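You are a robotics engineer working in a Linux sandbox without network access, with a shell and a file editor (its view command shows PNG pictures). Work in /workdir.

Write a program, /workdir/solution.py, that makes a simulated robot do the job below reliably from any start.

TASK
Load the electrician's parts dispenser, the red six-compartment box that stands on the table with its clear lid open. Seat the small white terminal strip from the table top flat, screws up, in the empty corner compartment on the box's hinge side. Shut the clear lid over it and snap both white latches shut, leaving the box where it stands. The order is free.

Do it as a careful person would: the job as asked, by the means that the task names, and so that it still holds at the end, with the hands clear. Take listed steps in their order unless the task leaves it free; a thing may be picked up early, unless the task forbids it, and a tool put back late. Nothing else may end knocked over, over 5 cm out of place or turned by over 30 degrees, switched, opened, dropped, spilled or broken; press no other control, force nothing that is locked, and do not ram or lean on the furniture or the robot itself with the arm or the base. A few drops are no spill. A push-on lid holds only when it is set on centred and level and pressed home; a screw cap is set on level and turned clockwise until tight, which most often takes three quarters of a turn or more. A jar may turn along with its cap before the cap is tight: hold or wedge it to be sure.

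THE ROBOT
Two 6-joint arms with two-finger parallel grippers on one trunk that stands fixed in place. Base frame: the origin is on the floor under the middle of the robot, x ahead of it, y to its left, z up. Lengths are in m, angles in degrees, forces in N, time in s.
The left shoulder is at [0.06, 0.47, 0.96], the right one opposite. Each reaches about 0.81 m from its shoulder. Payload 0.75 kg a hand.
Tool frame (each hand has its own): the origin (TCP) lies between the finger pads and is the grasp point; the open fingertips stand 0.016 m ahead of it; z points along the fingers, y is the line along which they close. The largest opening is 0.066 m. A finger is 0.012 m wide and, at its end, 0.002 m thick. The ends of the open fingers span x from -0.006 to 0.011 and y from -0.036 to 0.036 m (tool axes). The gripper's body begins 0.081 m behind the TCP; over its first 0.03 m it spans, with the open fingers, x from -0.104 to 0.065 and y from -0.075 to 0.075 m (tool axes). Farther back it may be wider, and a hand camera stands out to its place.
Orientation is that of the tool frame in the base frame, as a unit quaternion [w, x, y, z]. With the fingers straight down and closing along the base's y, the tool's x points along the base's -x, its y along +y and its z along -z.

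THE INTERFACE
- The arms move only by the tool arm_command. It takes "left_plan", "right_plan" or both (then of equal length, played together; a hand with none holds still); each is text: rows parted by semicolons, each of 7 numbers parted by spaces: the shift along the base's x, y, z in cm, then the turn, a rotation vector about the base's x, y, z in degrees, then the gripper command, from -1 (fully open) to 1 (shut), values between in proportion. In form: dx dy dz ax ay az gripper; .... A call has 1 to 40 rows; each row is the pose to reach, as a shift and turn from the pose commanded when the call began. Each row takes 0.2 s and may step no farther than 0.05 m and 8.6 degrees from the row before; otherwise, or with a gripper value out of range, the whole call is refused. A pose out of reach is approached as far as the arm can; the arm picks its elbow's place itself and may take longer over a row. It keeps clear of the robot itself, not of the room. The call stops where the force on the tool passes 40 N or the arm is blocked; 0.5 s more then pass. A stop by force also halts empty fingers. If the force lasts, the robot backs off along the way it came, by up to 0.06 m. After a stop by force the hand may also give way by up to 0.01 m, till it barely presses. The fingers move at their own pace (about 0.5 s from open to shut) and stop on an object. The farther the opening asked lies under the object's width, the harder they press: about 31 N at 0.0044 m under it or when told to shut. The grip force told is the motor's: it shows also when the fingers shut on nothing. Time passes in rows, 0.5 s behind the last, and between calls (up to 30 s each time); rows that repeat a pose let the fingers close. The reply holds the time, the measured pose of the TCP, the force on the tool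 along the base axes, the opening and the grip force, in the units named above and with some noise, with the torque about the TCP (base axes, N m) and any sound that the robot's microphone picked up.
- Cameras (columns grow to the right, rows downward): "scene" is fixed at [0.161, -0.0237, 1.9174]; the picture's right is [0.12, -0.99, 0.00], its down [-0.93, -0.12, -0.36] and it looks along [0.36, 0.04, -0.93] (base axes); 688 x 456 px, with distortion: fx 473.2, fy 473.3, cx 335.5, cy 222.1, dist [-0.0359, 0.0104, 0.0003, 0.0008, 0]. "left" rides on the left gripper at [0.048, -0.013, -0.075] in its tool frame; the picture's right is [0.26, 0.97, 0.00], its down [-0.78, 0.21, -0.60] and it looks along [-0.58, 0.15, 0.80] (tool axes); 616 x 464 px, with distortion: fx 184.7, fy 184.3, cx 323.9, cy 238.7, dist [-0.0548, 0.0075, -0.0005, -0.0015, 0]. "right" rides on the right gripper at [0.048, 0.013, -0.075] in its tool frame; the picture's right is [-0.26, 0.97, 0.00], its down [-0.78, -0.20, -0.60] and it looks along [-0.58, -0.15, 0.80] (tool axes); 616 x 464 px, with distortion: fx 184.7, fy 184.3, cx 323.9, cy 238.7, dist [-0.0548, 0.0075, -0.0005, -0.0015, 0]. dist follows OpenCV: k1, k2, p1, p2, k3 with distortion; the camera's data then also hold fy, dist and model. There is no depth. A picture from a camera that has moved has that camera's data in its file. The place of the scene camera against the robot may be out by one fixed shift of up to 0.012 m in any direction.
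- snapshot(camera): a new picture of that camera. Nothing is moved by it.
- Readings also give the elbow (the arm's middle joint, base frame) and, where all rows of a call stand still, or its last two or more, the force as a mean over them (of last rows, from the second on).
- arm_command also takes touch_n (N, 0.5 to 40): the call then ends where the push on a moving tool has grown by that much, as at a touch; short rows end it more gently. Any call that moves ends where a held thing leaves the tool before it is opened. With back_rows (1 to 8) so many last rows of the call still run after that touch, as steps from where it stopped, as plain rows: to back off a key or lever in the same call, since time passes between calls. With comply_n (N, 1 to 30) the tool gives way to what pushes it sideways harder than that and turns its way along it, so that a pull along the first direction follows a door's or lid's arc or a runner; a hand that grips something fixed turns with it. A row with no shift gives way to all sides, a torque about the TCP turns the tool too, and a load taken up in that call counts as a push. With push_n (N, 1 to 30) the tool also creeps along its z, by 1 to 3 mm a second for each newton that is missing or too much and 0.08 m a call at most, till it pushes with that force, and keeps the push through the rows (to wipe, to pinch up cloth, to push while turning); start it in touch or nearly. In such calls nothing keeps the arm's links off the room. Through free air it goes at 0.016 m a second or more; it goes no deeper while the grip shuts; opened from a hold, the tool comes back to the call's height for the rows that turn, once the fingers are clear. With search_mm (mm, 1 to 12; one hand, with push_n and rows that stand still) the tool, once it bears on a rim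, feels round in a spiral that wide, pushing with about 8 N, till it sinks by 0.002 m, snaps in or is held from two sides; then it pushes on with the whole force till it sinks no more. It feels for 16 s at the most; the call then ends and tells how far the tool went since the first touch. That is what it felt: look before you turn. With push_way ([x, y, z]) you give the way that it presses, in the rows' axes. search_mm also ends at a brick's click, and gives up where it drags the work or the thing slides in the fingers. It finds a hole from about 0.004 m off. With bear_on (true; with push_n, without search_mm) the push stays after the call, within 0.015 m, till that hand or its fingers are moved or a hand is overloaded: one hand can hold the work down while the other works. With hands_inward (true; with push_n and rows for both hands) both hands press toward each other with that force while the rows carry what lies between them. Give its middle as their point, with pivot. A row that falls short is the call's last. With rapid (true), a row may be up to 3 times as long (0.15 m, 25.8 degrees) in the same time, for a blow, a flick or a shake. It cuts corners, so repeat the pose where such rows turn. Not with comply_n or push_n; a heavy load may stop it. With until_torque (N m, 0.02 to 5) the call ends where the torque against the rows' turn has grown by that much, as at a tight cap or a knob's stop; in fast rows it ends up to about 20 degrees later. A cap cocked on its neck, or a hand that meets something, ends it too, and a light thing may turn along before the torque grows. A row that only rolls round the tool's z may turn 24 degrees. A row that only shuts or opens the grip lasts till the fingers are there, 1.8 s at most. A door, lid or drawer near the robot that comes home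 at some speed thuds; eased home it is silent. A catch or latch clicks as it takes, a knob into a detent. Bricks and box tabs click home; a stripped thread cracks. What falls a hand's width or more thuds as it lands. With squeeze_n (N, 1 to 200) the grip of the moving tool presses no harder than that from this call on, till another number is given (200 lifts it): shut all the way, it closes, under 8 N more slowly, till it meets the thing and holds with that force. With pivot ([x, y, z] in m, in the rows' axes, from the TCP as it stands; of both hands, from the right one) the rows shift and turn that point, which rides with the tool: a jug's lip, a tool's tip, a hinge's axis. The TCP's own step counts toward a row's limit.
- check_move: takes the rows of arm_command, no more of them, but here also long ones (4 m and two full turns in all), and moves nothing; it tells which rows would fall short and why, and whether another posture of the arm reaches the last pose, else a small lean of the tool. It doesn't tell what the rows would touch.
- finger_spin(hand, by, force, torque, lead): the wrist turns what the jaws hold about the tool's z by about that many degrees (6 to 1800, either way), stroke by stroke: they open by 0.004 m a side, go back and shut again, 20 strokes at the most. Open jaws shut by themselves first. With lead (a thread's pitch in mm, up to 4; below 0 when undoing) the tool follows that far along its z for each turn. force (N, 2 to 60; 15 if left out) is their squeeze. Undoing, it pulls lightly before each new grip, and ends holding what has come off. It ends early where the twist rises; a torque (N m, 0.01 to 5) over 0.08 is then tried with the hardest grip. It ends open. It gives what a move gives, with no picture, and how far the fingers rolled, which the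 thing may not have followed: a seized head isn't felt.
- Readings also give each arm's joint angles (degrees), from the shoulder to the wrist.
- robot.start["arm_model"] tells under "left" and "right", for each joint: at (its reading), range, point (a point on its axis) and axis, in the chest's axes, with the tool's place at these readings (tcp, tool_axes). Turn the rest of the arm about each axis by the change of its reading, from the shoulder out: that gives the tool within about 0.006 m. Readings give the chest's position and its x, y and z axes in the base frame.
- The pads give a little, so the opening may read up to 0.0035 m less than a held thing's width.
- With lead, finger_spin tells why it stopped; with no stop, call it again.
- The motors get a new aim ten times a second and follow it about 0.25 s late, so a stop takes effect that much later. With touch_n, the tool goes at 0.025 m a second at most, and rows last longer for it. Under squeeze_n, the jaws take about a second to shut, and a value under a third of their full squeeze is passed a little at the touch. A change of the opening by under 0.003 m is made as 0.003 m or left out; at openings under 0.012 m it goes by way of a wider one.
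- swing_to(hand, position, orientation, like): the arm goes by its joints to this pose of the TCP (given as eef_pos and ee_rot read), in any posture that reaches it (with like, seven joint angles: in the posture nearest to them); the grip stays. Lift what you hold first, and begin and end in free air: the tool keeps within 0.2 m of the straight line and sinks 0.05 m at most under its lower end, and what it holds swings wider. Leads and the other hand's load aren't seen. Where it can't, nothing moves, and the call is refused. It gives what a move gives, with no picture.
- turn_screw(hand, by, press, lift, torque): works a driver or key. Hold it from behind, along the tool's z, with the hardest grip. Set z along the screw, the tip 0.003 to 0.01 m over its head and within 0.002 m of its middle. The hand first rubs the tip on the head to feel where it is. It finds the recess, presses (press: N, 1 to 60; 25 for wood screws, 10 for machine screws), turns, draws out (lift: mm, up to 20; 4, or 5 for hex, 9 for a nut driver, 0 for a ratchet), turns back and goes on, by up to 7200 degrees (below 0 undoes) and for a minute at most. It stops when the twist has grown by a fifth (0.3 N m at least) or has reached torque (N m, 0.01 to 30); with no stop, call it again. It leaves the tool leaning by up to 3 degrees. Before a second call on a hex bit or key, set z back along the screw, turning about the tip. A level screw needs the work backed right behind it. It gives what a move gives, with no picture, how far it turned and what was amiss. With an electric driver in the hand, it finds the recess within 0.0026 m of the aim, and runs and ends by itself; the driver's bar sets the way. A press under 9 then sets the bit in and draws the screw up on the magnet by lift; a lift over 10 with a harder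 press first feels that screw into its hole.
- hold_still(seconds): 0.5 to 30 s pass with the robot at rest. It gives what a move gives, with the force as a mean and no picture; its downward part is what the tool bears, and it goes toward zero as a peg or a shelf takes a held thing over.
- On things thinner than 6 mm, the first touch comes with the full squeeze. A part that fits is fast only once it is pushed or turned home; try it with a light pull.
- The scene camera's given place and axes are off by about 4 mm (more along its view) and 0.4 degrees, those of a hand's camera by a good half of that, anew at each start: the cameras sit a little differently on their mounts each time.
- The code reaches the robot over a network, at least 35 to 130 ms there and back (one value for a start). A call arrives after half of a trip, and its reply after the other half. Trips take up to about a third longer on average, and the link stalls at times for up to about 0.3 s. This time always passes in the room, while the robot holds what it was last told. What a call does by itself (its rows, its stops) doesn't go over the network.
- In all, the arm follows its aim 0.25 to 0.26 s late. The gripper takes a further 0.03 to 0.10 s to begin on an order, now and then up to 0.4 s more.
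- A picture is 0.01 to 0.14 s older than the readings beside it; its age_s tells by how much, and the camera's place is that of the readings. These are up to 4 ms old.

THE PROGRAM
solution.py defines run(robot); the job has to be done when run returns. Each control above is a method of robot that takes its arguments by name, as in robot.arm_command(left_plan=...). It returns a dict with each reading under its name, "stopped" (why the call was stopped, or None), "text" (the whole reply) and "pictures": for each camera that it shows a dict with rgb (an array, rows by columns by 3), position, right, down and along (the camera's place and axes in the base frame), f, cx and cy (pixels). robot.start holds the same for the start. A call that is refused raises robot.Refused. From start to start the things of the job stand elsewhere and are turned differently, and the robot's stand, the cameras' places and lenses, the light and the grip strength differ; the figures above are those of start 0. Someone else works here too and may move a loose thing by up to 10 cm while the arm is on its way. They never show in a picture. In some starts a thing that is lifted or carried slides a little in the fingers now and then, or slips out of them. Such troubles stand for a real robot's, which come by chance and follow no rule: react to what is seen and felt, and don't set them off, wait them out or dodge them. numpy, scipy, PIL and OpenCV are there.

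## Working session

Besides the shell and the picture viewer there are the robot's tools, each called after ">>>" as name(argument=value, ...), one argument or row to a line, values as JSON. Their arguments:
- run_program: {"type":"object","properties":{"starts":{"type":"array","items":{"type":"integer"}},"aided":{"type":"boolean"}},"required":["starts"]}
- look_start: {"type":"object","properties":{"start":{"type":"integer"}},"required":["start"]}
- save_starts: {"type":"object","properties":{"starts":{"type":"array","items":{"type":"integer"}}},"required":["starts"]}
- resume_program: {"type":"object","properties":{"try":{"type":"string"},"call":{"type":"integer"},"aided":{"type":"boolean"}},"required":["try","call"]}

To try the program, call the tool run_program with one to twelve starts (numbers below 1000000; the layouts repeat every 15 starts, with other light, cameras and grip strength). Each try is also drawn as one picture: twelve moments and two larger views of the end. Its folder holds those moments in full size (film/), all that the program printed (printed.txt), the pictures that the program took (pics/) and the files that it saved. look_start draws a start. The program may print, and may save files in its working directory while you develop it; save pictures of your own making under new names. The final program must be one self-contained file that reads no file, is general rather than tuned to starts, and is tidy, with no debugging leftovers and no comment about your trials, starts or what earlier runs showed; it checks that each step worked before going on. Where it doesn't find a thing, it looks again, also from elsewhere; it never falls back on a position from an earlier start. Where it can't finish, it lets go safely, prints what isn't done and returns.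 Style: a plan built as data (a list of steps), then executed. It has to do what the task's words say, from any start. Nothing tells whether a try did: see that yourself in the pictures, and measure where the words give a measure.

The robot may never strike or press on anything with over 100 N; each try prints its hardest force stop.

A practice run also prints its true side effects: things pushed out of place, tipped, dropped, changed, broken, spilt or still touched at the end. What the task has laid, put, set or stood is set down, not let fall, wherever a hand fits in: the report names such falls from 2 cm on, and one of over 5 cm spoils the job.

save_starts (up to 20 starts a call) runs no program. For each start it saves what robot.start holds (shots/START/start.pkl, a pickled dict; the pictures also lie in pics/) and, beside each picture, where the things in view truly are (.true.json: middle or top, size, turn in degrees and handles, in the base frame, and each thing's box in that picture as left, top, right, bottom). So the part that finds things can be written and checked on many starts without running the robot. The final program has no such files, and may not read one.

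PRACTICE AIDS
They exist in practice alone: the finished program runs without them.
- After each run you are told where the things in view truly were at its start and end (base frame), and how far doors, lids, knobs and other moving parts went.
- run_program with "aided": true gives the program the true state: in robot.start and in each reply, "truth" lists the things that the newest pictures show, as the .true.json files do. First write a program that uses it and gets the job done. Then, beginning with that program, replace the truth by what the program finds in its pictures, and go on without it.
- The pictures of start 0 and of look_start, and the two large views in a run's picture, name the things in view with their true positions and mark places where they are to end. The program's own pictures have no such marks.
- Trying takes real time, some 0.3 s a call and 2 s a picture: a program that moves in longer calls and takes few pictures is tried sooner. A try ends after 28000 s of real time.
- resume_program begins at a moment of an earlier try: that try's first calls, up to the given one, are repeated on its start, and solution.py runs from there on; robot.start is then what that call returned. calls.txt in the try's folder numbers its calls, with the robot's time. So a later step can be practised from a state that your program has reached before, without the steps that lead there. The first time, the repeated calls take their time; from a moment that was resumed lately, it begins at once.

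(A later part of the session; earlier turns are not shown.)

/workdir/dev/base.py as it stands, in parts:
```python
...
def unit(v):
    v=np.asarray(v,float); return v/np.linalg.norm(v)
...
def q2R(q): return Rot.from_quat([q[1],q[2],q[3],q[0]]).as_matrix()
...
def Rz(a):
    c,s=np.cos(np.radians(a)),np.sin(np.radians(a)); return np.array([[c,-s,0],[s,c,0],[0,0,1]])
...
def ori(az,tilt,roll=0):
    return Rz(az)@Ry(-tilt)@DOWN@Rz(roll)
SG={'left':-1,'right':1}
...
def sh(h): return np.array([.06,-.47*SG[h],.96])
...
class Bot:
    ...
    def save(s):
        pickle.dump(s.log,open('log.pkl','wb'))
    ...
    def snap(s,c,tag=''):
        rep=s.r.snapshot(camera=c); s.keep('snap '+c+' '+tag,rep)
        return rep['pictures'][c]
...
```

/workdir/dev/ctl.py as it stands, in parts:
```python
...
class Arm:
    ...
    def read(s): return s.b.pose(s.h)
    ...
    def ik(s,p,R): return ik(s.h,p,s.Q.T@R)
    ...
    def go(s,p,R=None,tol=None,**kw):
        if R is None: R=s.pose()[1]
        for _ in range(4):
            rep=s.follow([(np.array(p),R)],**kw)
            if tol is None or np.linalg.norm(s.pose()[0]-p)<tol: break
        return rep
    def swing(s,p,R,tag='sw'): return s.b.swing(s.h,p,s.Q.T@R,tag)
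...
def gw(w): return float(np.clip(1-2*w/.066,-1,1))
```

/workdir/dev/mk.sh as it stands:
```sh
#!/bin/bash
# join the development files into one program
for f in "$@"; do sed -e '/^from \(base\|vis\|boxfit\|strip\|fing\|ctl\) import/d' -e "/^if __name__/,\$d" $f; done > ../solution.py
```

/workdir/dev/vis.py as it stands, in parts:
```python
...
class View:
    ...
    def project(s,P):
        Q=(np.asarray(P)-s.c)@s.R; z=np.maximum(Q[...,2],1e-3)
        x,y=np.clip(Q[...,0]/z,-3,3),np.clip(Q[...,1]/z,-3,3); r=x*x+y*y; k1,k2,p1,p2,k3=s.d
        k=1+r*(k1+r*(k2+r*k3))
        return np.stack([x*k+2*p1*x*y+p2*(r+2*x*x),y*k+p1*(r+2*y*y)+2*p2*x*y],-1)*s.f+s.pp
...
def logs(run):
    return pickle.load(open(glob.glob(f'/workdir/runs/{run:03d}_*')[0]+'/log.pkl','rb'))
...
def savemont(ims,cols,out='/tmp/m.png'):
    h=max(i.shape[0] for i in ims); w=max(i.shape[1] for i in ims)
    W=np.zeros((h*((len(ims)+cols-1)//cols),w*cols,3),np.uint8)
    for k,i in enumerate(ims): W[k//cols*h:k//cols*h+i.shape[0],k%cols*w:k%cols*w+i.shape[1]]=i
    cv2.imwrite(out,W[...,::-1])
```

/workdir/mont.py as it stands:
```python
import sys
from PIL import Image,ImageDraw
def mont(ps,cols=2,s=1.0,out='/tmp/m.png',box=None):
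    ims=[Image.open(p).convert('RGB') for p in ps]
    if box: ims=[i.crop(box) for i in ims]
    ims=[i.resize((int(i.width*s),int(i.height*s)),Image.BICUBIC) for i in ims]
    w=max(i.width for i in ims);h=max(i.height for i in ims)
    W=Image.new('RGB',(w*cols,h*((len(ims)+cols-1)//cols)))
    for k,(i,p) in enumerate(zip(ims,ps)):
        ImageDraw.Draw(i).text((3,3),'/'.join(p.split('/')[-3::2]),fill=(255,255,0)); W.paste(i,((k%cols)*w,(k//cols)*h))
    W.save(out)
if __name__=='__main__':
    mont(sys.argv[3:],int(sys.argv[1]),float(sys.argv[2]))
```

>>> resume_program(
  try="runs/007_start0",
  call=16,
  aided=true,
)

```text
start 0: the program ran to its end; ended at 65 s after 49 calls; force stops 0; side effects: none; picture: runs/012_start0/film.png
truly, at the start (base frame, m): terminal strip middle [0.432, -0.13, 0.887], turned -64.0 degrees; empty corner of the wiring compartment box top [0.616, 0.059, 0.888], turned -90.0 degrees; wiring compartment box lid middle [0.67, 0.124, 0.995], turned to 91.9 degrees (shut 0.0, open 92.0); wiring compartment box left latch middle [0.498, 0.185, 0.928], turned to 45.5 degrees (shut 0.0, open 80.0); wiring compartment box right latch middle [0.499, 0.061, 0.928], turned to 45.3 degrees (shut 0.0, open 80.0); voltage pen switch middle [0.498, 0.322, 0.903], slid to 0.0 (shut 0.0, open 0.01); voltage pen middle [0.51, 0.281, 0.889], turned -74.0 degrees; cartridge fuse middle [0.548, 0.126, 0.899], turned -87.0 degrees; wire connector middle [0.553, 0.055, 0.9], turned -97.0 degrees; wiring compartment box middle [0.583, 0.124, 0.908], turned -90.0 degrees; cartridge fuse middle [0.617, 0.186, 0.892], turned -88.0 degrees; wire connector middle [0.617, 0.12, 0.893], turned -86.0 degrees
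truly, at the end (base frame, m): terminal strip middle [0.432, -0.13, 0.887], turned -64.0 degrees; empty corner of the wiring compartment box top [0.625, 0.064, 0.886], turned -90.0 degrees; wiring compartment box lid middle [0.59, 0.127, 0.931], turned to -0.0 degrees (shut 0.0, open 92.0); wiring compartment box left latch middle [0.516, 0.189, 0.932], turned to 0.0 degrees (shut 0.0, open 80.0); wiring compartment box right latch middle [0.516, 0.065, 0.924], turned to 0.0 degrees (shut 0.0, open 80.0); voltage pen middle [0.507, 0.287, 0.892], turned -70.0 degrees; cartridge fuse middle [0.558, 0.131, 0.894], turned -88.0 degrees; voltage pen switch middle [0.493, 0.327, 0.908], slid to 0.0 (shut 0.0, open 0.01); wiring compartment box middle [0.591, 0.128, 0.907], turned -90.0 degrees; cartridge fuse middle [0.628, 0.191, 0.898], turned -89.0 degrees; wire connector middle [0.627, 0.123, 0.895], turned -87.0 degrees; wire connector middle [0.566, 0.059, 0.891], turned -98.0 degrees; socket parts drawer middle [0.574, 0.157, 0.749], slid to 0.0 (shut 0.0, open 0.372); cross-line laser switch middle [0.835, 0.128, 0.975], slid to 0.0 (shut 0.0, open 0.024); cross-line laser middle [0.85, 0.12, 0.925], turned -90.0 degrees; last length of the pipe in the bender middle [0.63, 0.574, 0.92], turned to 0.0 degrees (shut 0.0, open 30.0)
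truly, parts that move: wiring compartment box lid turns from 0 (shut) to 92 (open) degrees: 91.9 at the start, -0 to 91.9 on the way, -0 at the end; wiring compartment box left latch turns from 0 (shut) to 80 (open) degrees: 45.5 at the start, -0 to 45.7 on the way, 0 at the end; wiring compartment box right latch turns from 0 (shut) to 80 (open) degrees: 45.3 at the start, -0 to 45.3 on the way, 0 at the end; voltage pen switch slides from 0 (shut) to 10 (open) mm: 0 at the start, 0 to 0 on the way, 0 at the end; socket parts drawer slides from 0 (shut) to 372 (open) mm: 0 at the start, 0 to 0 on the way, 0 at the end; pipe bender lever turns from 0 (shut) to 100 (open) degrees: 0 at the start, 0 to 0 on the way, 0 at the end; last length of the pipe in the bender turns from 0 (shut) to 30 (open) degrees: 0 at the start, 0 to 0 on the way, 0 at the end; cross-line laser switch slides from 0 (shut) to 24 (open) mm: 0 at the start, 0 to 0 on the way, 0 at the end
] box [0.587 0.124 0.927] [3.2 0.  0.9]
32 N3 l 51.2 err [ 1.2 -0.4  3. ] [-0.2 -0.3  0.1] dq [ 0.2  0.3 -0.2  0.1  0.4 -0.2] F [-5.6, 2.0, 4.9] w 0.066 1.4  
      angles [-0.0, 45.6, 0.0] box [0.587 0.124 0.927] [3.3 0.  0.9]
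33 N6 l 52.4 err [ 0.5 -0.4  1.7] [-0.1 -0.5 -0.5] dq [ 0.2  0.7  0.8 -0.5  0.9  0.9] F [7.6, -2.6, 12.8] w 0.066 1.0  
      angles [-0.0, 45.7, 0.0] box [0.586 0.123 0.927] [3.2 0.4 0.9]
35 w0.058 l 53.4 err [-2.  -1.3  1.8] [ 0.  -0.2 -0.6] dq [-0.4  0.9 -0.3 -0.4  0.5  0.8] F [-13.2, 4.3, 7.2] w 0.0588 2.3  
      angles [-0.0, 43.2, 0.0] box [0.584 0.123 0.927] [2.8 0.3 1.4]
36 w0.055 l 54.4 err [-0.7 -2.3  2.3] [ 0.1 -0.3 -0.9] dq [-0.4  0.6  0.1 -0.3  0.3  0.9] F [-11.9, 2.7, 8.4] w 0.055 0.7  
      angles [-0.0, 32.8, 0.0] box [0.585 0.123 0.927] [2.3 1.3 1.4]
37 w0.052 l 55.3 err [-1.8 -3.2  2.5] [ 0.1 -0.6 -0.9] dq [-0.7  0.9 -0.2 -0.3  0.7  0.7] F [-11.5, 0.8, 7.0] w 0.0523 1.2  
      angles [-0.0, 24.6, 0.0] box [0.585 0.123 0.927] [2.8 0.2 1.4]
39 w0.049 l 56.4 err [-2.3 -3.6  2.6] [ 0.  -0.5 -0.9] dq [-0.7  1.4  0.  -0.4  0.8  0.7] F [-12.2, 1.3, 10.8] w 0.0499 1.2  
      angles [-0.0, 17.9, 0.0] box [0.585 0.123 0.927] [2.8 0.2 1.4]
40 w0.046 l 57.3 err [-2.4 -3.8  3.2] [-0.2 -0.2 -1.1] dq [-0.6  1.3  0.3 -0.8  0.3  1. ] F [-13.8, 2.5, 12.0] w 0.0458 0.1  
      angles [-0.0, 7.8, 0.0] box [0.584 0.124 0.927] [2.8 0.3 1.4]
41 w0.043 l 58.3 err [-2.  -3.2  3.4] [ 0.2 -0.4 -0.9] dq [-0.7  1.4  0.4 -0.3  0.4  0.4] F [-12.8, 1.9, 10.8] w 0.0449 5.9  
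      angles [-0.0, 6.8, 0.0] box [0.586 0.124 0.927] [1.8 1.9 1.4]
43 w0.04 l 59.8 err [-1.7 -3.1  3.4] [-0.4 -0.3 -0.9] dq [-0.5  1.4  0.2 -0.9  0.5  1. ] F [-13.1, 2.0, 12.3] w 0.0442 12.5  
      angles [-0.0, 5.8, 0.0] box [0.588 0.124 0.927] [1.4 2.9 1.4]
44 w0.037 l 61.3 err [-1.5 -3.   3.8] [-0.1 -0.4 -0.9] dq [-0.6  1.4  0.4 -0.7  0.3  0.7] F [-13.9, 2.1, 11.3] w 0.0389 6.3  ['heard: click']
      angles [-0.0, -0.0, 0.0] box [0.589 0.125 0.927] [0.4 3.7 1.4]
45 w0.034 l 62.2 err [-1.7 -3.4  3.5] [-0.1 -0.4 -0.9] dq [-0.6  1.3  0.3 -0.7  0.2  0.7] F [-14.2, 3.6, 11.5] w 0.0382 13.8  
      angles [-0.0, -0.0, 0.0] box [0.591 0.124 0.927] [0.4 3.7 0.9]
47 unload l 63.5 err [ 0.1 -3.4  3.9] [-0.5 -0.5 -0.3] dq [-0.5 -0.   0.5 -0.4 -0.2  0.5] F [2.1, -2.6, 10.4] w 0.0367 9.1  
48 off l 65.2 err [-0.1 -0.3 -0.2] [-0.1  0.3 -0.2] dq [-0.2 -2.6 -0.4 -0.2 -0.1  0.4] F [1.0, -1.3, -7.9] w 0.0497 0.1  
      angles [-0.0, 0.0, 0.0] box [0.592 0.126 0.927] [ 3.2 -0.  -0.5]
```

```bash
cd /workdir; head -48 runs/012_start0/printed.txt; python3 mont.py 3 1.0 $(ls runs/012_start0/pics/*_left.png | sed -n '1,3p;5p;7,10p;15p')
```

```text
      angles [-0.0, 45.5, 45.3] box [0.582 0.12  0.927] [3.2 0.  0. ]
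1 sw l t 22.3 [0.4684, 0.1211, 0.9865] lag [-2.7  3.1 -8.4] F [-11.1, 10.6, -1.5] w 0.0 q [ 38.6  16.1  88.7   7.3  43.1 117.9]  
2  l 24.1 err [ 0.8 -1.2  1.3] [-0.1 -0.2  0.1] F [-7.7, 5.8, -0.2] w 0.0655  
   mount [ 4.4  1.4 -5.9] 51
   box fit 138 212 [-0.9  1.6  1.4] [-2.3  0.6 -0.7]
4 pre l 25.8 err [-1.1 -0.2  1.1] [-0.1 -0.2 -0.1] F [-12.3, 10.8, 0.1] w 0.0655  
   box fit 120 212 [1.6 0.8 1. ] [ 0.2 -0.4  0.3]
6 near l 27.8 err [ 0.7 -0.3  0.3] [ 0.1 -0.1 -0. ] F [-11.0, 11.3, 0.1] w 0.0655  
   box fit 98 212 [0.1 0.9 0.1] [-0.1  0.1  0.1]
      angles [-0.0, 45.5, 45.3] box [0.582 0.12  0.927] [3.2 0.  0. ]
8 on l 29.5 err [ 1.3 -1.6  3.2] [-0.3 -0.2 -0.2] dq [-0.2 -0.2 -0.4  0.1 -0.5 -0.1] F [-13.4, 10.7, 2.0] w 0.0655 0.1  
      angles [-0.0, 45.6, 45.3] box [0.582 0.12  0.927] [ 3.2 -0.   0.5]
9 N3 l 30.6 err [ 2.2 -2.1  2.2] [-0.5 -0.7 -0.1] dq [-0.2  0.2  0.5 -0.1  0.7  0.5] F [7.9, -7.3, 13.7] w 0.066 1.1  
      angles [-0.0, 45.6, 45.3] box [0.582 0.119 0.927] [3.3 0.1 0.5]
10 N6 l 31.8 err [ 1.9 -1.8  2. ] [-0.  -0.9 -0.3] dq [-0.3  0.6  0.8  0.4  1.2  0.3] F [13.4, -12.1, 15.8] w 0.066 1.5  
      angles [-0.0, 45.6, 45.3] box [0.582 0.119 0.927] [3.3 0.1 0.5]
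12 w0.058 l 32.8 err [-1.  -1.2  2.8] [ 0.  -0.  -0.2] dq [-0.3  0.9 -0.1  0.2  0.3  0.5] F [-11.0, 5.9, 9.5] w 0.0586 1.9  
      angles [-0.0, 45.6, 43.9] box [0.581 0.119 0.927] [3.3 0.  0. ]
13 w0.055 l 33.8 err [-1.8 -2.2  3.4] [ 0.1 -0.2 -0.8] dq [-0.4  0.9 -0.1  0.1  0.2  0.1] F [-12.3, 8.2, 7.6] w 0.0559 1.5  
      angles [-0.0, 45.6, 35.5] box [0.581 0.119 0.927] [3.3 0.  0. ]
14 w0.052 l 34.8 err [-2.3 -3.2  3.8] [-0.3 -0.4 -0.7] dq [-0.5  1.1 -0.5 -0.2  0.8  0.7] F [-14.3, 8.6, 7.4] w 0.0521 0.8  
      angles [-0.0, 45.6, 25.7] box [0.581 0.119 0.927] [3.3 0.  0. ]
16 w0.049 l 35.8 err [-2.4 -3.9  4.3] [-0.3 -0.5 -0.6] dq [-0.6  1.7  0.  -0.3  1.   0.5] F [-12.9, 7.4, 11.9] w 0.0494 1.3  
      angles [-0.0, 45.6, 18.7] box [0.581 0.119 0.927] [3.3 0.  0. ]
17 w0.046 l 36.7 err [-3.1 -4.3  4.5] [-0.1 -0.5 -0.8] dq [-0.7  1.6  0.1 -0.1  0.7  0.5] F [-15.3, 7.9, 10.8] w 0.0468 0.8  
      angles [-0.0, 45.6, 7.8] box [0.58  0.12  0.927] [ 3.2 -0.  -0. ]
18 w0.043 l 37.7 err [-4.2 -4.1  4.8] [-0.2 -0.9 -1.2] dq [-0.8  2.1 -0.7 -0.3  1.3  1. ] F [-15.5, 7.2, 11.5] w 0.0444 5.5  
      angles [-0.0, 45.6, 6.5] box [0.58  0.119 0.927] [ 3.2 -0.  -0.5]
20 w0.04 l 38.7 err [-4.4 -4.1  5. ] [-0.2 -0.4 -1.2] dq [-0.7  1.8 -0.1 -0.5  0.5  0.9] F [-16.4, 9.4, 12.1] w 0.0415 5.7  ['heard: click']
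      angles [-0.0, 45.6, -0.0] box [0.58  0.119 0.927] [ 3.2 -0.  -0.5]
21 w0.037 l 39.7 err [-3.8 -5.3  4.6] [-0.1 -0.8 -1.3] dq [-0.8  1.7 -0.  -0.2  0.9  0.9] F [-18.3, 9.8, 12.1] w 0.0413 14.8  
      angles [-0.0, 45.6, -0.0] box [0.582 0.119 0.927] [2.8 0.2 0. ]
22 w0.034 l 41.2 err [-5.1 -5.7  4.8] [-0.1 -0.5 -1.2] dq [-0.9  1.7 -0.  -0.3  0.6  0.6] F [-9.4, 2.6, 13.4] w 0.0377 12.4  
      angles [-0.0, 45.6, -0.0] box [0.584 0.119 0.927] [2.8 0.2 0. ]
24 unload l 42.4 err [-1.6 -5.5  5.7] [-0.8 -0.6 -0.4] dq [-0.6  0.1 -0.7 -0.1  0.   0.3] F [-19.6, 12.3, -0.8] w 0.0358 6.3  
25 off l 44.2 err [-2.5  0.4 -6. ] [ 0.6  0.6 -0.1] dq [-0.3 -2.7 -0.7  0.1  0.3  0.1] F [4.1, -4.6, -6.4] w 0.0497 0.1  
      angles [-0.0, 45.6, 0.0] box [0.586 0.124 0.927] [3.3 0.  0.5]
27 pre l 46.2 err [ 1.3 -1.4  1.7] [ 0.1 -0.1 -0.2] F [14.1, -7.4, -0.9] w 0.0655  
   box fit 110 177 [5.7 3.2 2.7] [-0.5 -0.8  0.7]
29 near l 48.3 err [ 2.7 -0.4  2.1] [-0.2 -0.5 -0.2] F [-10.5, 6.0, 1.1] w 0.0655  
   box fit 113 172 [ 0.7  1.5 -0.3] [ 0.2 -0.2  0.3]
      angles [-0.0, 45.6, 0.0] box [0.586 0.124 0.927] [3.3 0.  0.5]
31 on l 50.0 err [1.5 0.4 3.1] [-0.2 -0.5  0.3] dq [ 0.2  0.  -0.7  0.4 -0.2 -0.1] F [-11.6, 6.5, 1.8] w 0.0655 0.1  
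      angles [-0.0, 45.6, 0.0] box [0.587 0.124 0.927] [3.2 0.  0.9]
32 N3 l 51.2 err [ 1.2 -0.4  3. ] [-0.2 -0.3  0.1] dq [ 0.2  0.3 -0.2  0.1  0.4 -0.2] F [-5.6, 2.0, 4.9] w 0.066 1.4  
      angles [-0.0, 45.6, 0.0] box [0.587 0.124 0.927] [3.3 0.  0.9]
33 N6 l 52.4 err [ 0.5 -0.4  1.7] [-0.1 -0.5 -0.5] dq [ 0.2  0.7  0.8 -0.5  0.9  0.9] F [7.6, -2.6, 12.8] w 0.066 1.0  
      angles [-0.0, 45.7, 0.0] box [0.586 0.123 0.927] [3.2 0.4 0.9]
```

View /tmp/m.png

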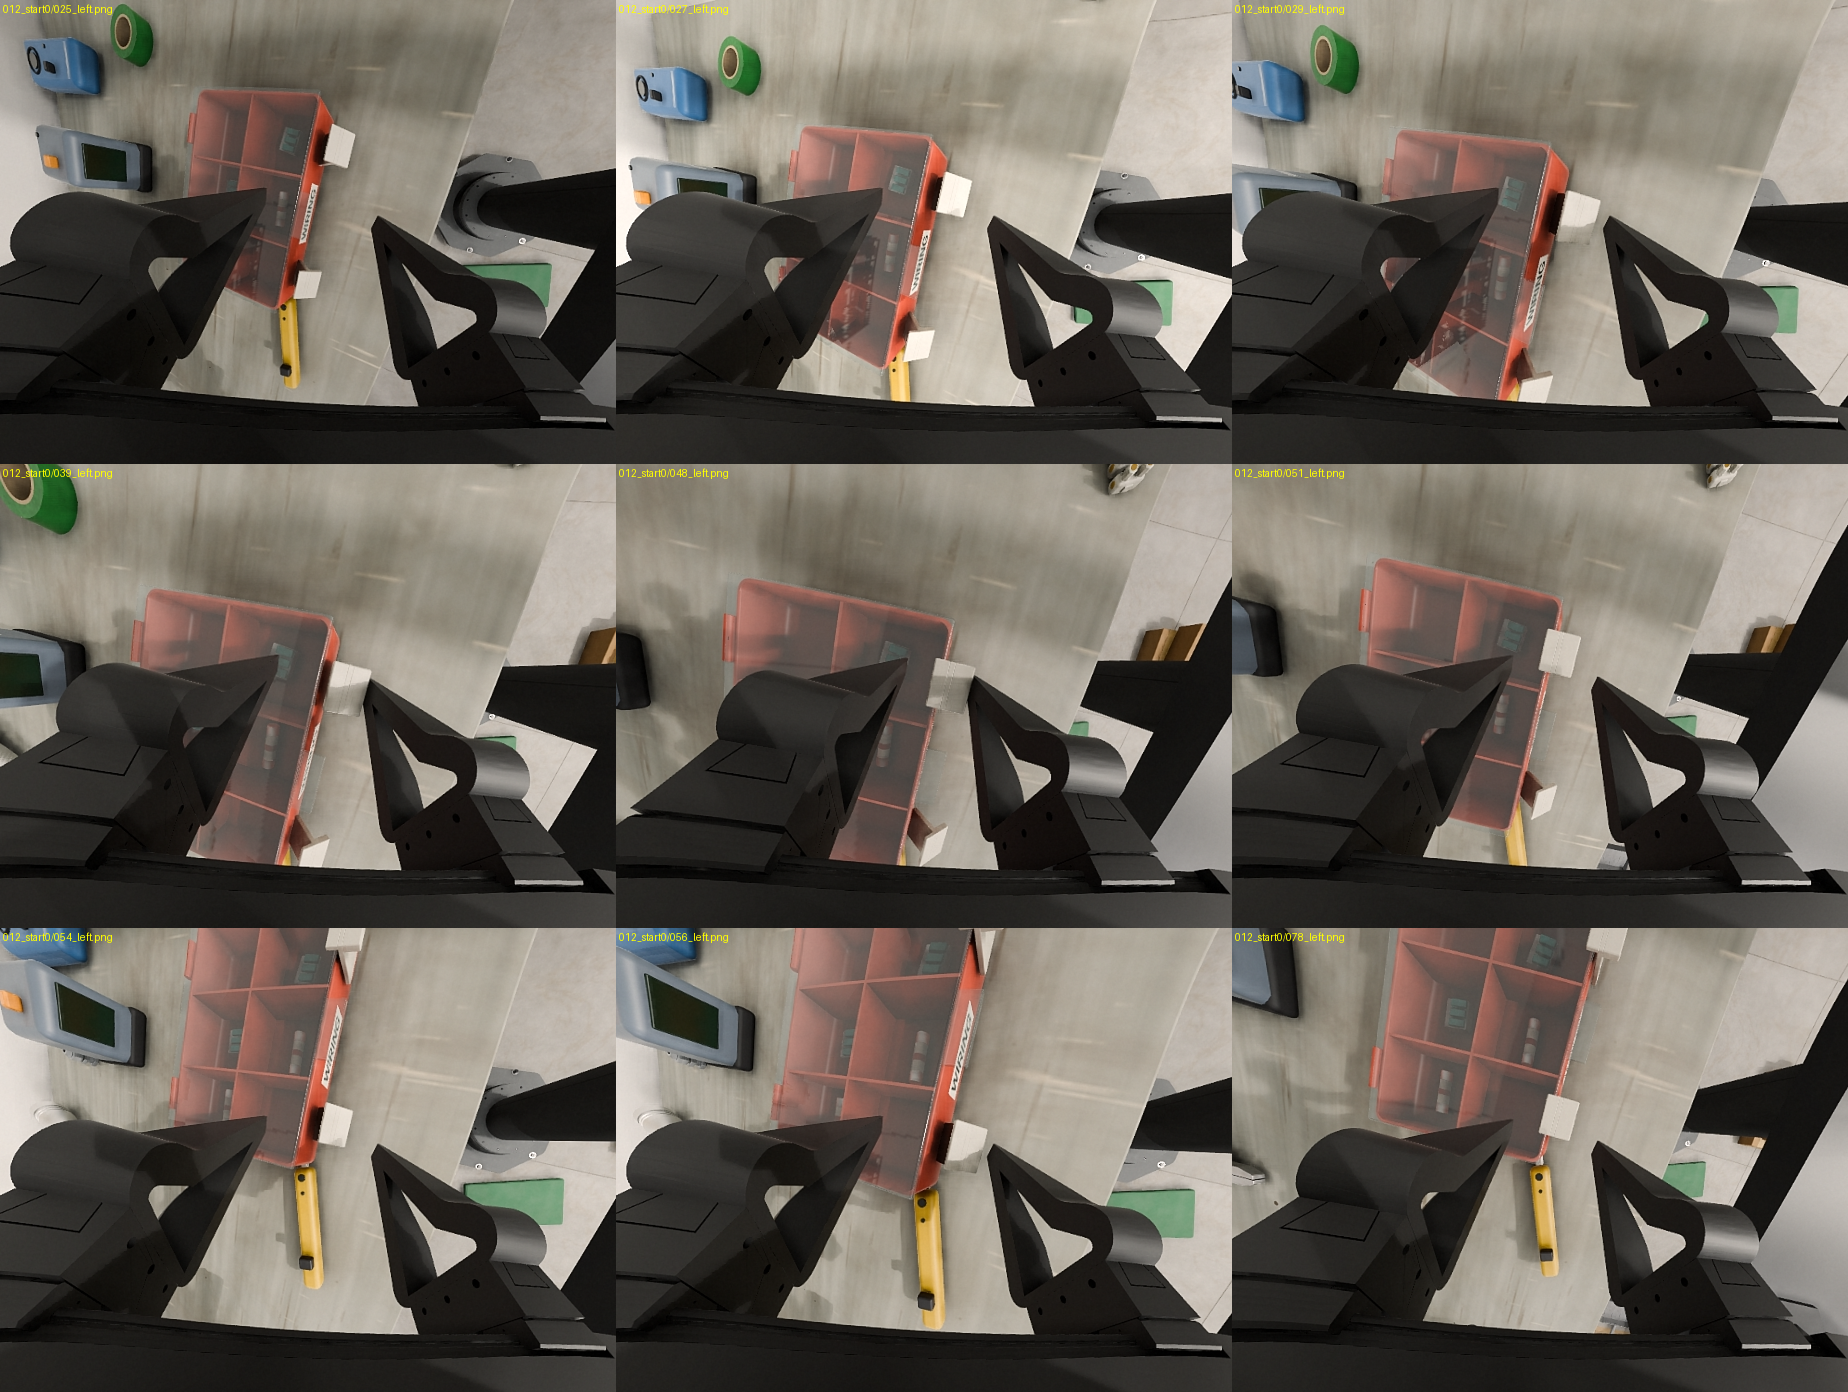

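```bash
cd /workdir/dev; cat > lay.py <<'E'
from ctl import *
import json
def things(k):
    T={}
    for f in glob.glob(f'/workdir/shots/{k}/pics/*.true.json'):
        for x in json.load(open(f))['things']: T[x['name']]=x
    return T
def mintilt(h,p,az):
    for t in range(0,70):
        q=ik(h,np.array(p),ori(az,t,180))
        if q is not None and q[2]>=18: return t
if __name__=='__main__':
  for k in range(15):
    T=things(k); s=T['terminal strip']; b=T['wiring compartment box']; g=np.array(T['empty corner of the wiring compartment box']['top'])
    c=np.array(s['centre']); d={h:c-sh(h) for h in SG}; az={h:np.degrees(np.arctan2(d[h][1],d[h][0])) for h in SG}
    gp=g+[.012,-.012,.022]; e=gp-sh('left')
    print(k,'box',b['centre'][:2],'strip',c[:2],'rel',(c-b['centre'])[:2],s['yaw'],'L',np.hypot(*d['left'][:2]).round(2),az['left'].round(),mintilt('left',c+[0,0,.014],az['left']),'R',np.hypot(*d['right'][:2]).round(2),az['right'].round(),mintilt('right',c+[0,0,.014],az['right']),'goal',np.hypot(*e[:2]).round(3),np.degrees(np.arctan2(e[1],e[0])).round(),mintilt('left',gp,-45))
E
python3 lay.py; cd ..; python3 mont.py 3 0.95 shots/{1,2,3,4,5,6}/pics/*scene.png
```

```text
0 box [0.583, 0.124] strip [ 0.432 -0.13 ] rel [-0.151 -0.254] -64.0 L 0.71 -58.0 34 R 0.5 42.0 0 goal 0.708 -37.0 36
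1 box [0.583, 0.174] strip [ 0.451 -0.051] rel [-0.132 -0.225] -106.0 L 0.65 -53.0 18 R 0.57 47.0 0 goal 0.68 -33.0 27
2 box [0.533, 0.074] strip [ 0.457 -0.187] rel [-0.076 -0.261] -127.0 L 0.77 -59.0 56 R 0.49 35.0 0 goal 0.701 -42.0 33Traceback (most recent call last):
  File "/workdir/dev/lay.py", line 14, in <module>
    T=things(k); s=T['terminal strip']; b=T['wiring compartment box']; g=np.array(T['empty corner of the wiring compartment box']['top'])
                                          ~^^^^^^^^^^^^^^^^^^^^^^^^^^
KeyError: 'wiring compartment box'
```

View /tmp/m.png

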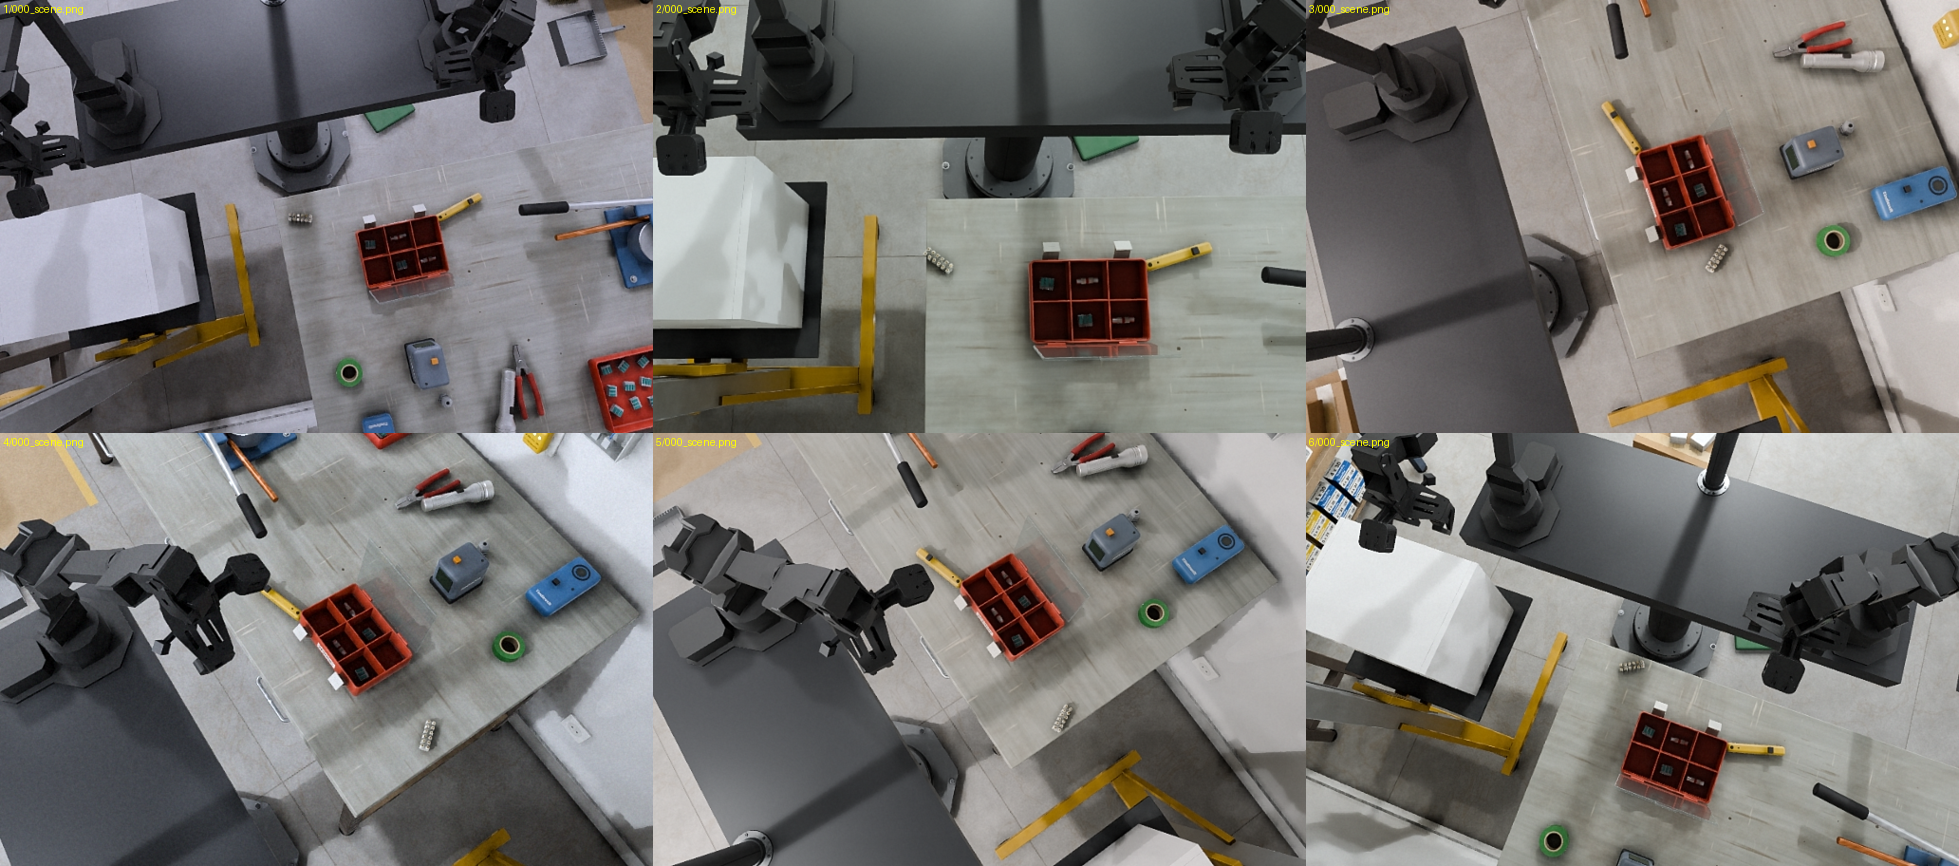

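```bash
cd /workdir/dev; python3 - <<'E'
s=open('lay.py').read()
s=s.replace("b=T['wiring compartment box']; g=np.array(T['empty corner of the wiring compartment box']['top'])","g=np.array(T['empty corner of the wiring compartment box']['top']); b=dict(centre=(g+[-.033,.065,.02]).round(3))")
open('lay.py','w').write(s)
E
python3 lay.py
```

```text
0 box [0.583 0.124] strip [ 0.432 -0.13 ] rel [-0.151 -0.254] -64.0 L 0.71 -58.0 34 R 0.5 42.0 0 goal 0.708 -37.0 36
1 box [0.583 0.174] strip [ 0.451 -0.051] rel [-0.132 -0.225] -106.0 L 0.65 -53.0 18 R 0.57 47.0 0 goal 0.68 -33.0 27
2 box [0.533 0.074] strip [ 0.457 -0.187] rel [-0.076 -0.261] -127.0 L 0.77 -59.0 56 R 0.49 35.0 0 goal 0.701 -42.0 33
3 box [0.533 0.074] strip [ 0.555 -0.071] rel [ 0.022 -0.145] 39.0 L 0.73 -48.0 43 R 0.64 39.0 14 goal 0.701 -42.0 33
4 box [0.533 0.124] strip [ 0.538 -0.114] rel [ 0.005 -0.238] 38.0 L 0.75 -51.0 51 R 0.6 37.0 3 goal 0.669 -39.0 24
5 box [0.533 0.124] strip [ 0.487 -0.133] rel [-0.046 -0.257] -154.0 L 0.74 -55.0 45 R 0.54 38.0 0 goal 0.669 -39.0 24
6 box [0.533 0.124] strip [ 0.371 -0.033] rel [-0.162 -0.157] 119.0 L 0.59 -58.0 1 R 0.54 55.0 0 goal 0.669 -39.0 24
7 box [0.583 0.174] strip [0.442 0.083] rel [-0.141 -0.091] 139.0 L 0.54 -45.0 0 R 0.67 55.0 24 goal 0.68 -33.0 27
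8 box [0.533 0.124] strip [ 0.554 -0.033] rel [ 0.021 -0.157] 1.0 L 0.71 -46.0 34 R 0.66 41.0 21 goal 0.669 -39.0 24
9 box [0.533 0.074] strip [ 0.492 -0.152] rel [-0.041 -0.226] -125.0 L 0.76 -55.0 52 R 0.54 36.0 0 goal 0.701 -42.0 33
10 box [0.533 0.074] strip [ 0.602 -0.081] rel [ 0.069 -0.155] -162.0 L 0.77 -45.0 59 R 0.67 36.0 23 goal 0.701 -42.0 33
11 box [0.533 0.124] strip [ 0.498 -0.091] rel [-0.035 -0.215] 152.0 L 0.71 -52.0 36 R 0.58 41.0 0 goal 0.669 -39.0 24
12 box [0.583 0.174] strip [0.425 0.014] rel [-0.158 -0.16 ] 173.0 L 0.58 -51.0 0 R 0.61 53.0 6 goal 0.68 -33.0 27
13 box [0.533 0.124] strip [ 0.569 -0.049] rel [ 0.036 -0.173] 56.0 L 0.73 -46.0 41 R 0.66 40.0 21 goal 0.669 -39.0 24
14 box [0.533 0.224] strip [0.556 0.063] rel [ 0.023 -0.161] -113.0 L 0.64 -39.0 16 R 0.73 47.0 41 goal 0.61 -32.0 8
```

```bash
cd /workdir/dev; cat > an10.py <<'E'
from ctl import *
ims=[]
for run in(2,3,4):
  try: L=logs(run)
  except Exception as e: print(run,e); continue
  for n,(tag,d) in enumerate(L):
    for c,pic in (d.get('pictures') or {}).items():
        if c=='scene': continue
        v=View(pic); P=np.array([.432,-.13,.89]); dist=np.linalg.norm(v.c-P); uv=v.project(P)
        if dist<.24 and 0<uv[0]<v.w and 0<uv[1]<v.h:
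            print(run,n,c,dist,uv); S=dist/.03; r=int(400/S/2)
            Mx=np.array([[S,0,300-S*uv[0]],[0,S,250-S*uv[1]]]); ims.append(cv2.warpAffine(v.rgb,Mx,(600,500),flags=cv2.INTER_CUBIC))
savemont(ims[:6],3)
E
python3 an10.py
```

```text
3 16 right 0.14649648459946069 [321.4949 169.8807]
3 18 right 0.12956616070564095 [315.793  178.9867]
4 13 right 0.19502353704104544 [343.9554 330.9488]
4 15 right 0.1970369000974182 [161.0382 252.0549]
```

View /tmp/m.png

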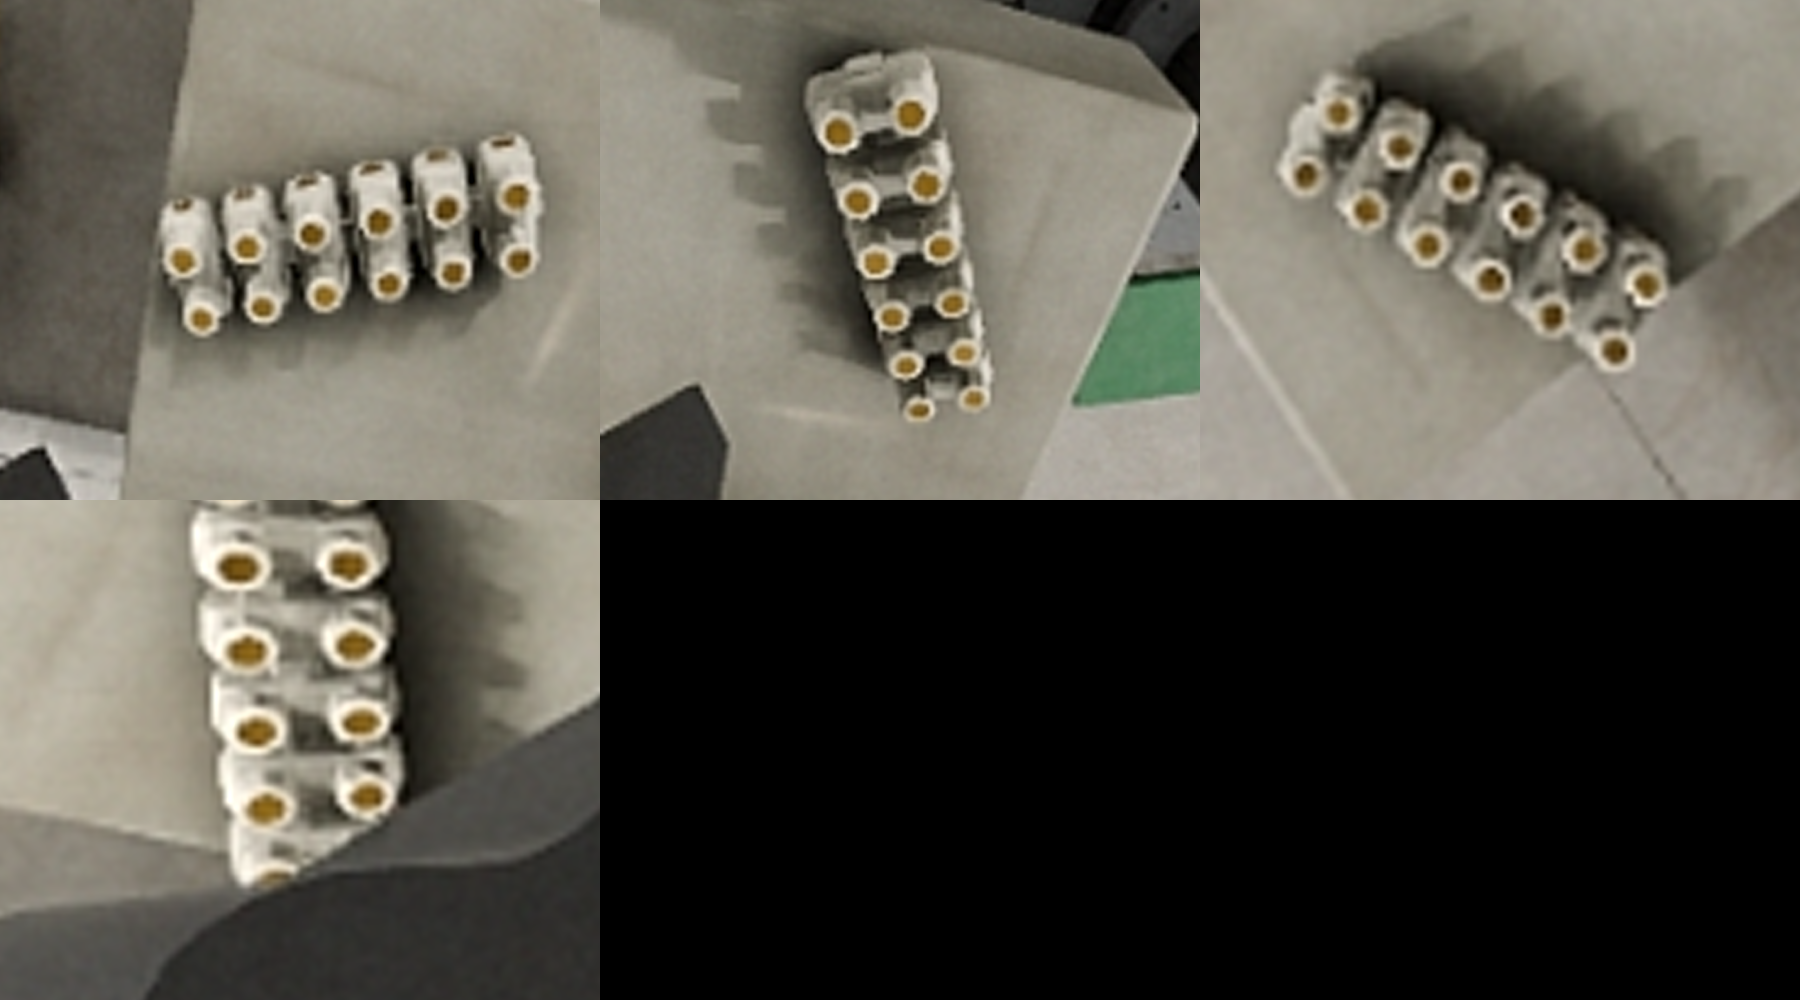

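```bash
cd /workdir/dev; cat > e11.py <<'E'
def run(robot):
    b=Bot(robot); a=Arm(b,'left')
    try:
        v=View(robot.start['pictures']['scene']); z=v.R[:,0]; al=v.R[:,2]
        p=v.c+al*.57+z*.05
        for k,roll in enumerate((0,90,45,180,-90)):
            R=np.c_[-al,np.cross(z,-al),z]@Rz(roll); print(ik('left',p,R))
            try: a.swing(p,R)
            except Exception as e: print(e); continue
            a.go(p,R,g=gw(.018),hold=2); b.snap('scene')
    finally: b.save()
E
./mk.sh base.py vis.py boxfit.py fing.py ctl.py e11.py
```

```text
(no output)
```

>>> run_program(
  starts=[0],
  aided=true,
)

```text
start 0: the program ran to its end; ended at 17 s after 15 calls; force stops 0; side effects: none; picture: runs/013_start0/film.png
truly, at the start (base frame, m): terminal strip middle [0.432, -0.13, 0.887], turned -64.0 degrees; empty corner of the wiring compartment box top [0.616, 0.059, 0.888], turned -90.0 degrees; wiring compartment box lid middle [0.67, 0.124, 0.995], turned to 91.9 degrees (shut 0.0, open 92.0); wiring compartment box left latch middle [0.498, 0.185, 0.928], turned to 45.5 degrees (shut 0.0, open 80.0); wiring compartment box right latch middle [0.499, 0.061, 0.928], turned to 45.3 degrees (shut 0.0, open 80.0); voltage pen switch middle [0.498, 0.322, 0.903], slid to 0.0 (shut 0.0, open 0.01); voltage pen middle [0.51, 0.281, 0.889], turned -74.0 degrees; cartridge fuse middle [0.548, 0.126, 0.899], turned -87.0 degrees; wire connector middle [0.553, 0.055, 0.9], turned -97.0 degrees; wiring compartment box middle [0.583, 0.124, 0.908], turned -90.0 degrees; cartridge fuse middle [0.617, 0.186, 0.892], turned -88.0 degrees; wire connector middle [0.617, 0.12, 0.893], turned -86.0 degrees
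truly, at the end (base frame, m): terminal strip middle [0.432, -0.13, 0.887], turned -64.0 degrees; empty corner of the wiring compartment box top [0.616, 0.059, 0.888], turned -90.0 degrees; wiring compartment box lid middle [0.67, 0.124, 0.995], turned to 91.9 degrees (shut 0.0, open 92.0); wiring compartment box left latch middle [0.498, 0.185, 0.928], turned to 45.5 degrees (shut 0.0, open 80.0)
truly, parts that move: wiring compartment box lid turns from 0 (shut) to 92 (open) degrees: 91.9 at the start, 91.9 to 91.9 on the way, 91.9 at the end; wiring compartment box left latch turns from 0 (shut) to 80 (open) degrees: 45.5 at the start, 45.5 to 45.5 on the way, 45.5 at the end; wiring compartment box right latch turns from 0 (shut) to 80 (open) degrees: 45.3 at the start, 45.3 to 45.3 on the way, 45.3 at the end; voltage pen switch slides from 0 (shut) to 10 (open) mm: 0 at the start, 0 to 0 on the way, 0 at the end
[ 48.2859  28.9934  21.233   47.1488  50.7481 124.7069]
1 sw l t 2.2 [0.3715, -0.0528, 1.3752] lag [  1.6  -4.8 -10.1] F [-12.8, 12.0, -9.7] w 0.066 q [ 48.4  29.8  21.2  46.8  51.4 124.5]  
2  l 3.4 err [ 1.3  0.2 -0.7] [0.2 0.2 0.1] F [1.2, -2.5, -5.6] w 0.018  
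[48.2859 28.9934 21.233  47.1488 50.7481 34.7069]
4 sw l t 5.5 [0.3738, -0.0507, 1.3769] lag [ 3.9 -2.7 -8.4] F [-6.4, 6.7, -5.0] w 0.018 q [48.2 29.2 22.2 47.3 50.6 34.8]  
5  l 6.7 err [ 2.5 -2.8 -5.4] [ 0.6  0.2 -0.3] F [5.0, -3.4, 4.9] w 0.018  
[48.2859 28.9934 21.233  47.1488 50.7481 79.7069]
7 sw l t 8.1 [0.3799, -0.0582, 1.3648] lag [ 10.  -10.2 -20.5] F [-5.3, 3.8, -8.3] w 0.018 q [48.2 31.3 20.5 46.9 51.2 79.9]  
8  l 9.4 err [-0.1  1.1  1. ] [-0.1  0.1 -0.1] F [0.9, 0.1, -6.8] w 0.018  
[ 48.2859  28.9934  21.233   47.1488  50.7481 -55.2931]
10 sw l t 12.0 [0.3736, -0.0515, 1.3773] lag [ 3.7 -3.5 -8. ] F [-12.3, 11.6, -11.4] w 0.018 q [ 48.3  29.6  21.4  46.7  50.9 -54.3]  
11  l 13.2 err [-4.1  4.   5.2] [-0.4 -0.7 -0.3] F [15.1, -16.2, 13.6] w 0.018  
[  48.2859   28.9934   21.233    47.1488   50.7481 -145.2931]
13 sw l t 15.1 [0.3769, -0.056, 1.3683] lag [  7.  -8. -17.] F [7.9, -9.2, 7.2] w 0.018 q [  48.3   30.2   22.    47.3   50.6 -145.8]  
14  l 16.5 err [-1.5  2.9  4.4] [-0.1 -0.6  0.2] F [0.8, 0.5, -6.7] w 0.018
```

```bash
cd /workdir/dev; cat > an11.py <<'E'
from ctl import *
ims=[]
for tag,d in logs(13):
    if tag.startswith('snap'):
        v=View(d['pictures']['scene']); t=np.array(d['read']['left_eef_pos']); Rt=q2R(d['read']['left_ee_rot'])
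        z=Rt[:,2]; u=unit(np.cross(v.R[:,2],z)); 
        zz,uu=np.meshgrid(np.arange(-.2,.05,.00025),np.arange(-.14,.14,.00025))
        P=t+zz[...,None]*z+uu[...,None]*u; m=v.project(P).astype(np.float32)
        im=cv2.remap(v.rgb,m[...,0],m[...,1],cv2.INTER_CUBIC); im=(255*(im/255.)**.55).astype(np.uint8)
        for k in range(0,1000,80): cv2.line(im,(k,0),(k,1120),(255,0,0) if k==800 else(0,160,255),1)
        for k in range(0,1120,80): cv2.line(im,(0,k),(1000,k),(255,0,0) if k==560 else(0,160,255),1)
        print(Rt.T@u); ims.append(im)
savemont([ims[0],ims[1]],2); savemont([ims[3],ims[4]],2,'/tmp/m2.png')
E
python3 an11.py
```

```text
[-0.0033  1.      0.    ]
[1.     0.0013 0.    ]
[0.7057 0.7086 0.    ]
[-0.011  -0.9999 -0.    ]
[-0.9999  0.0109 -0.    ]
```

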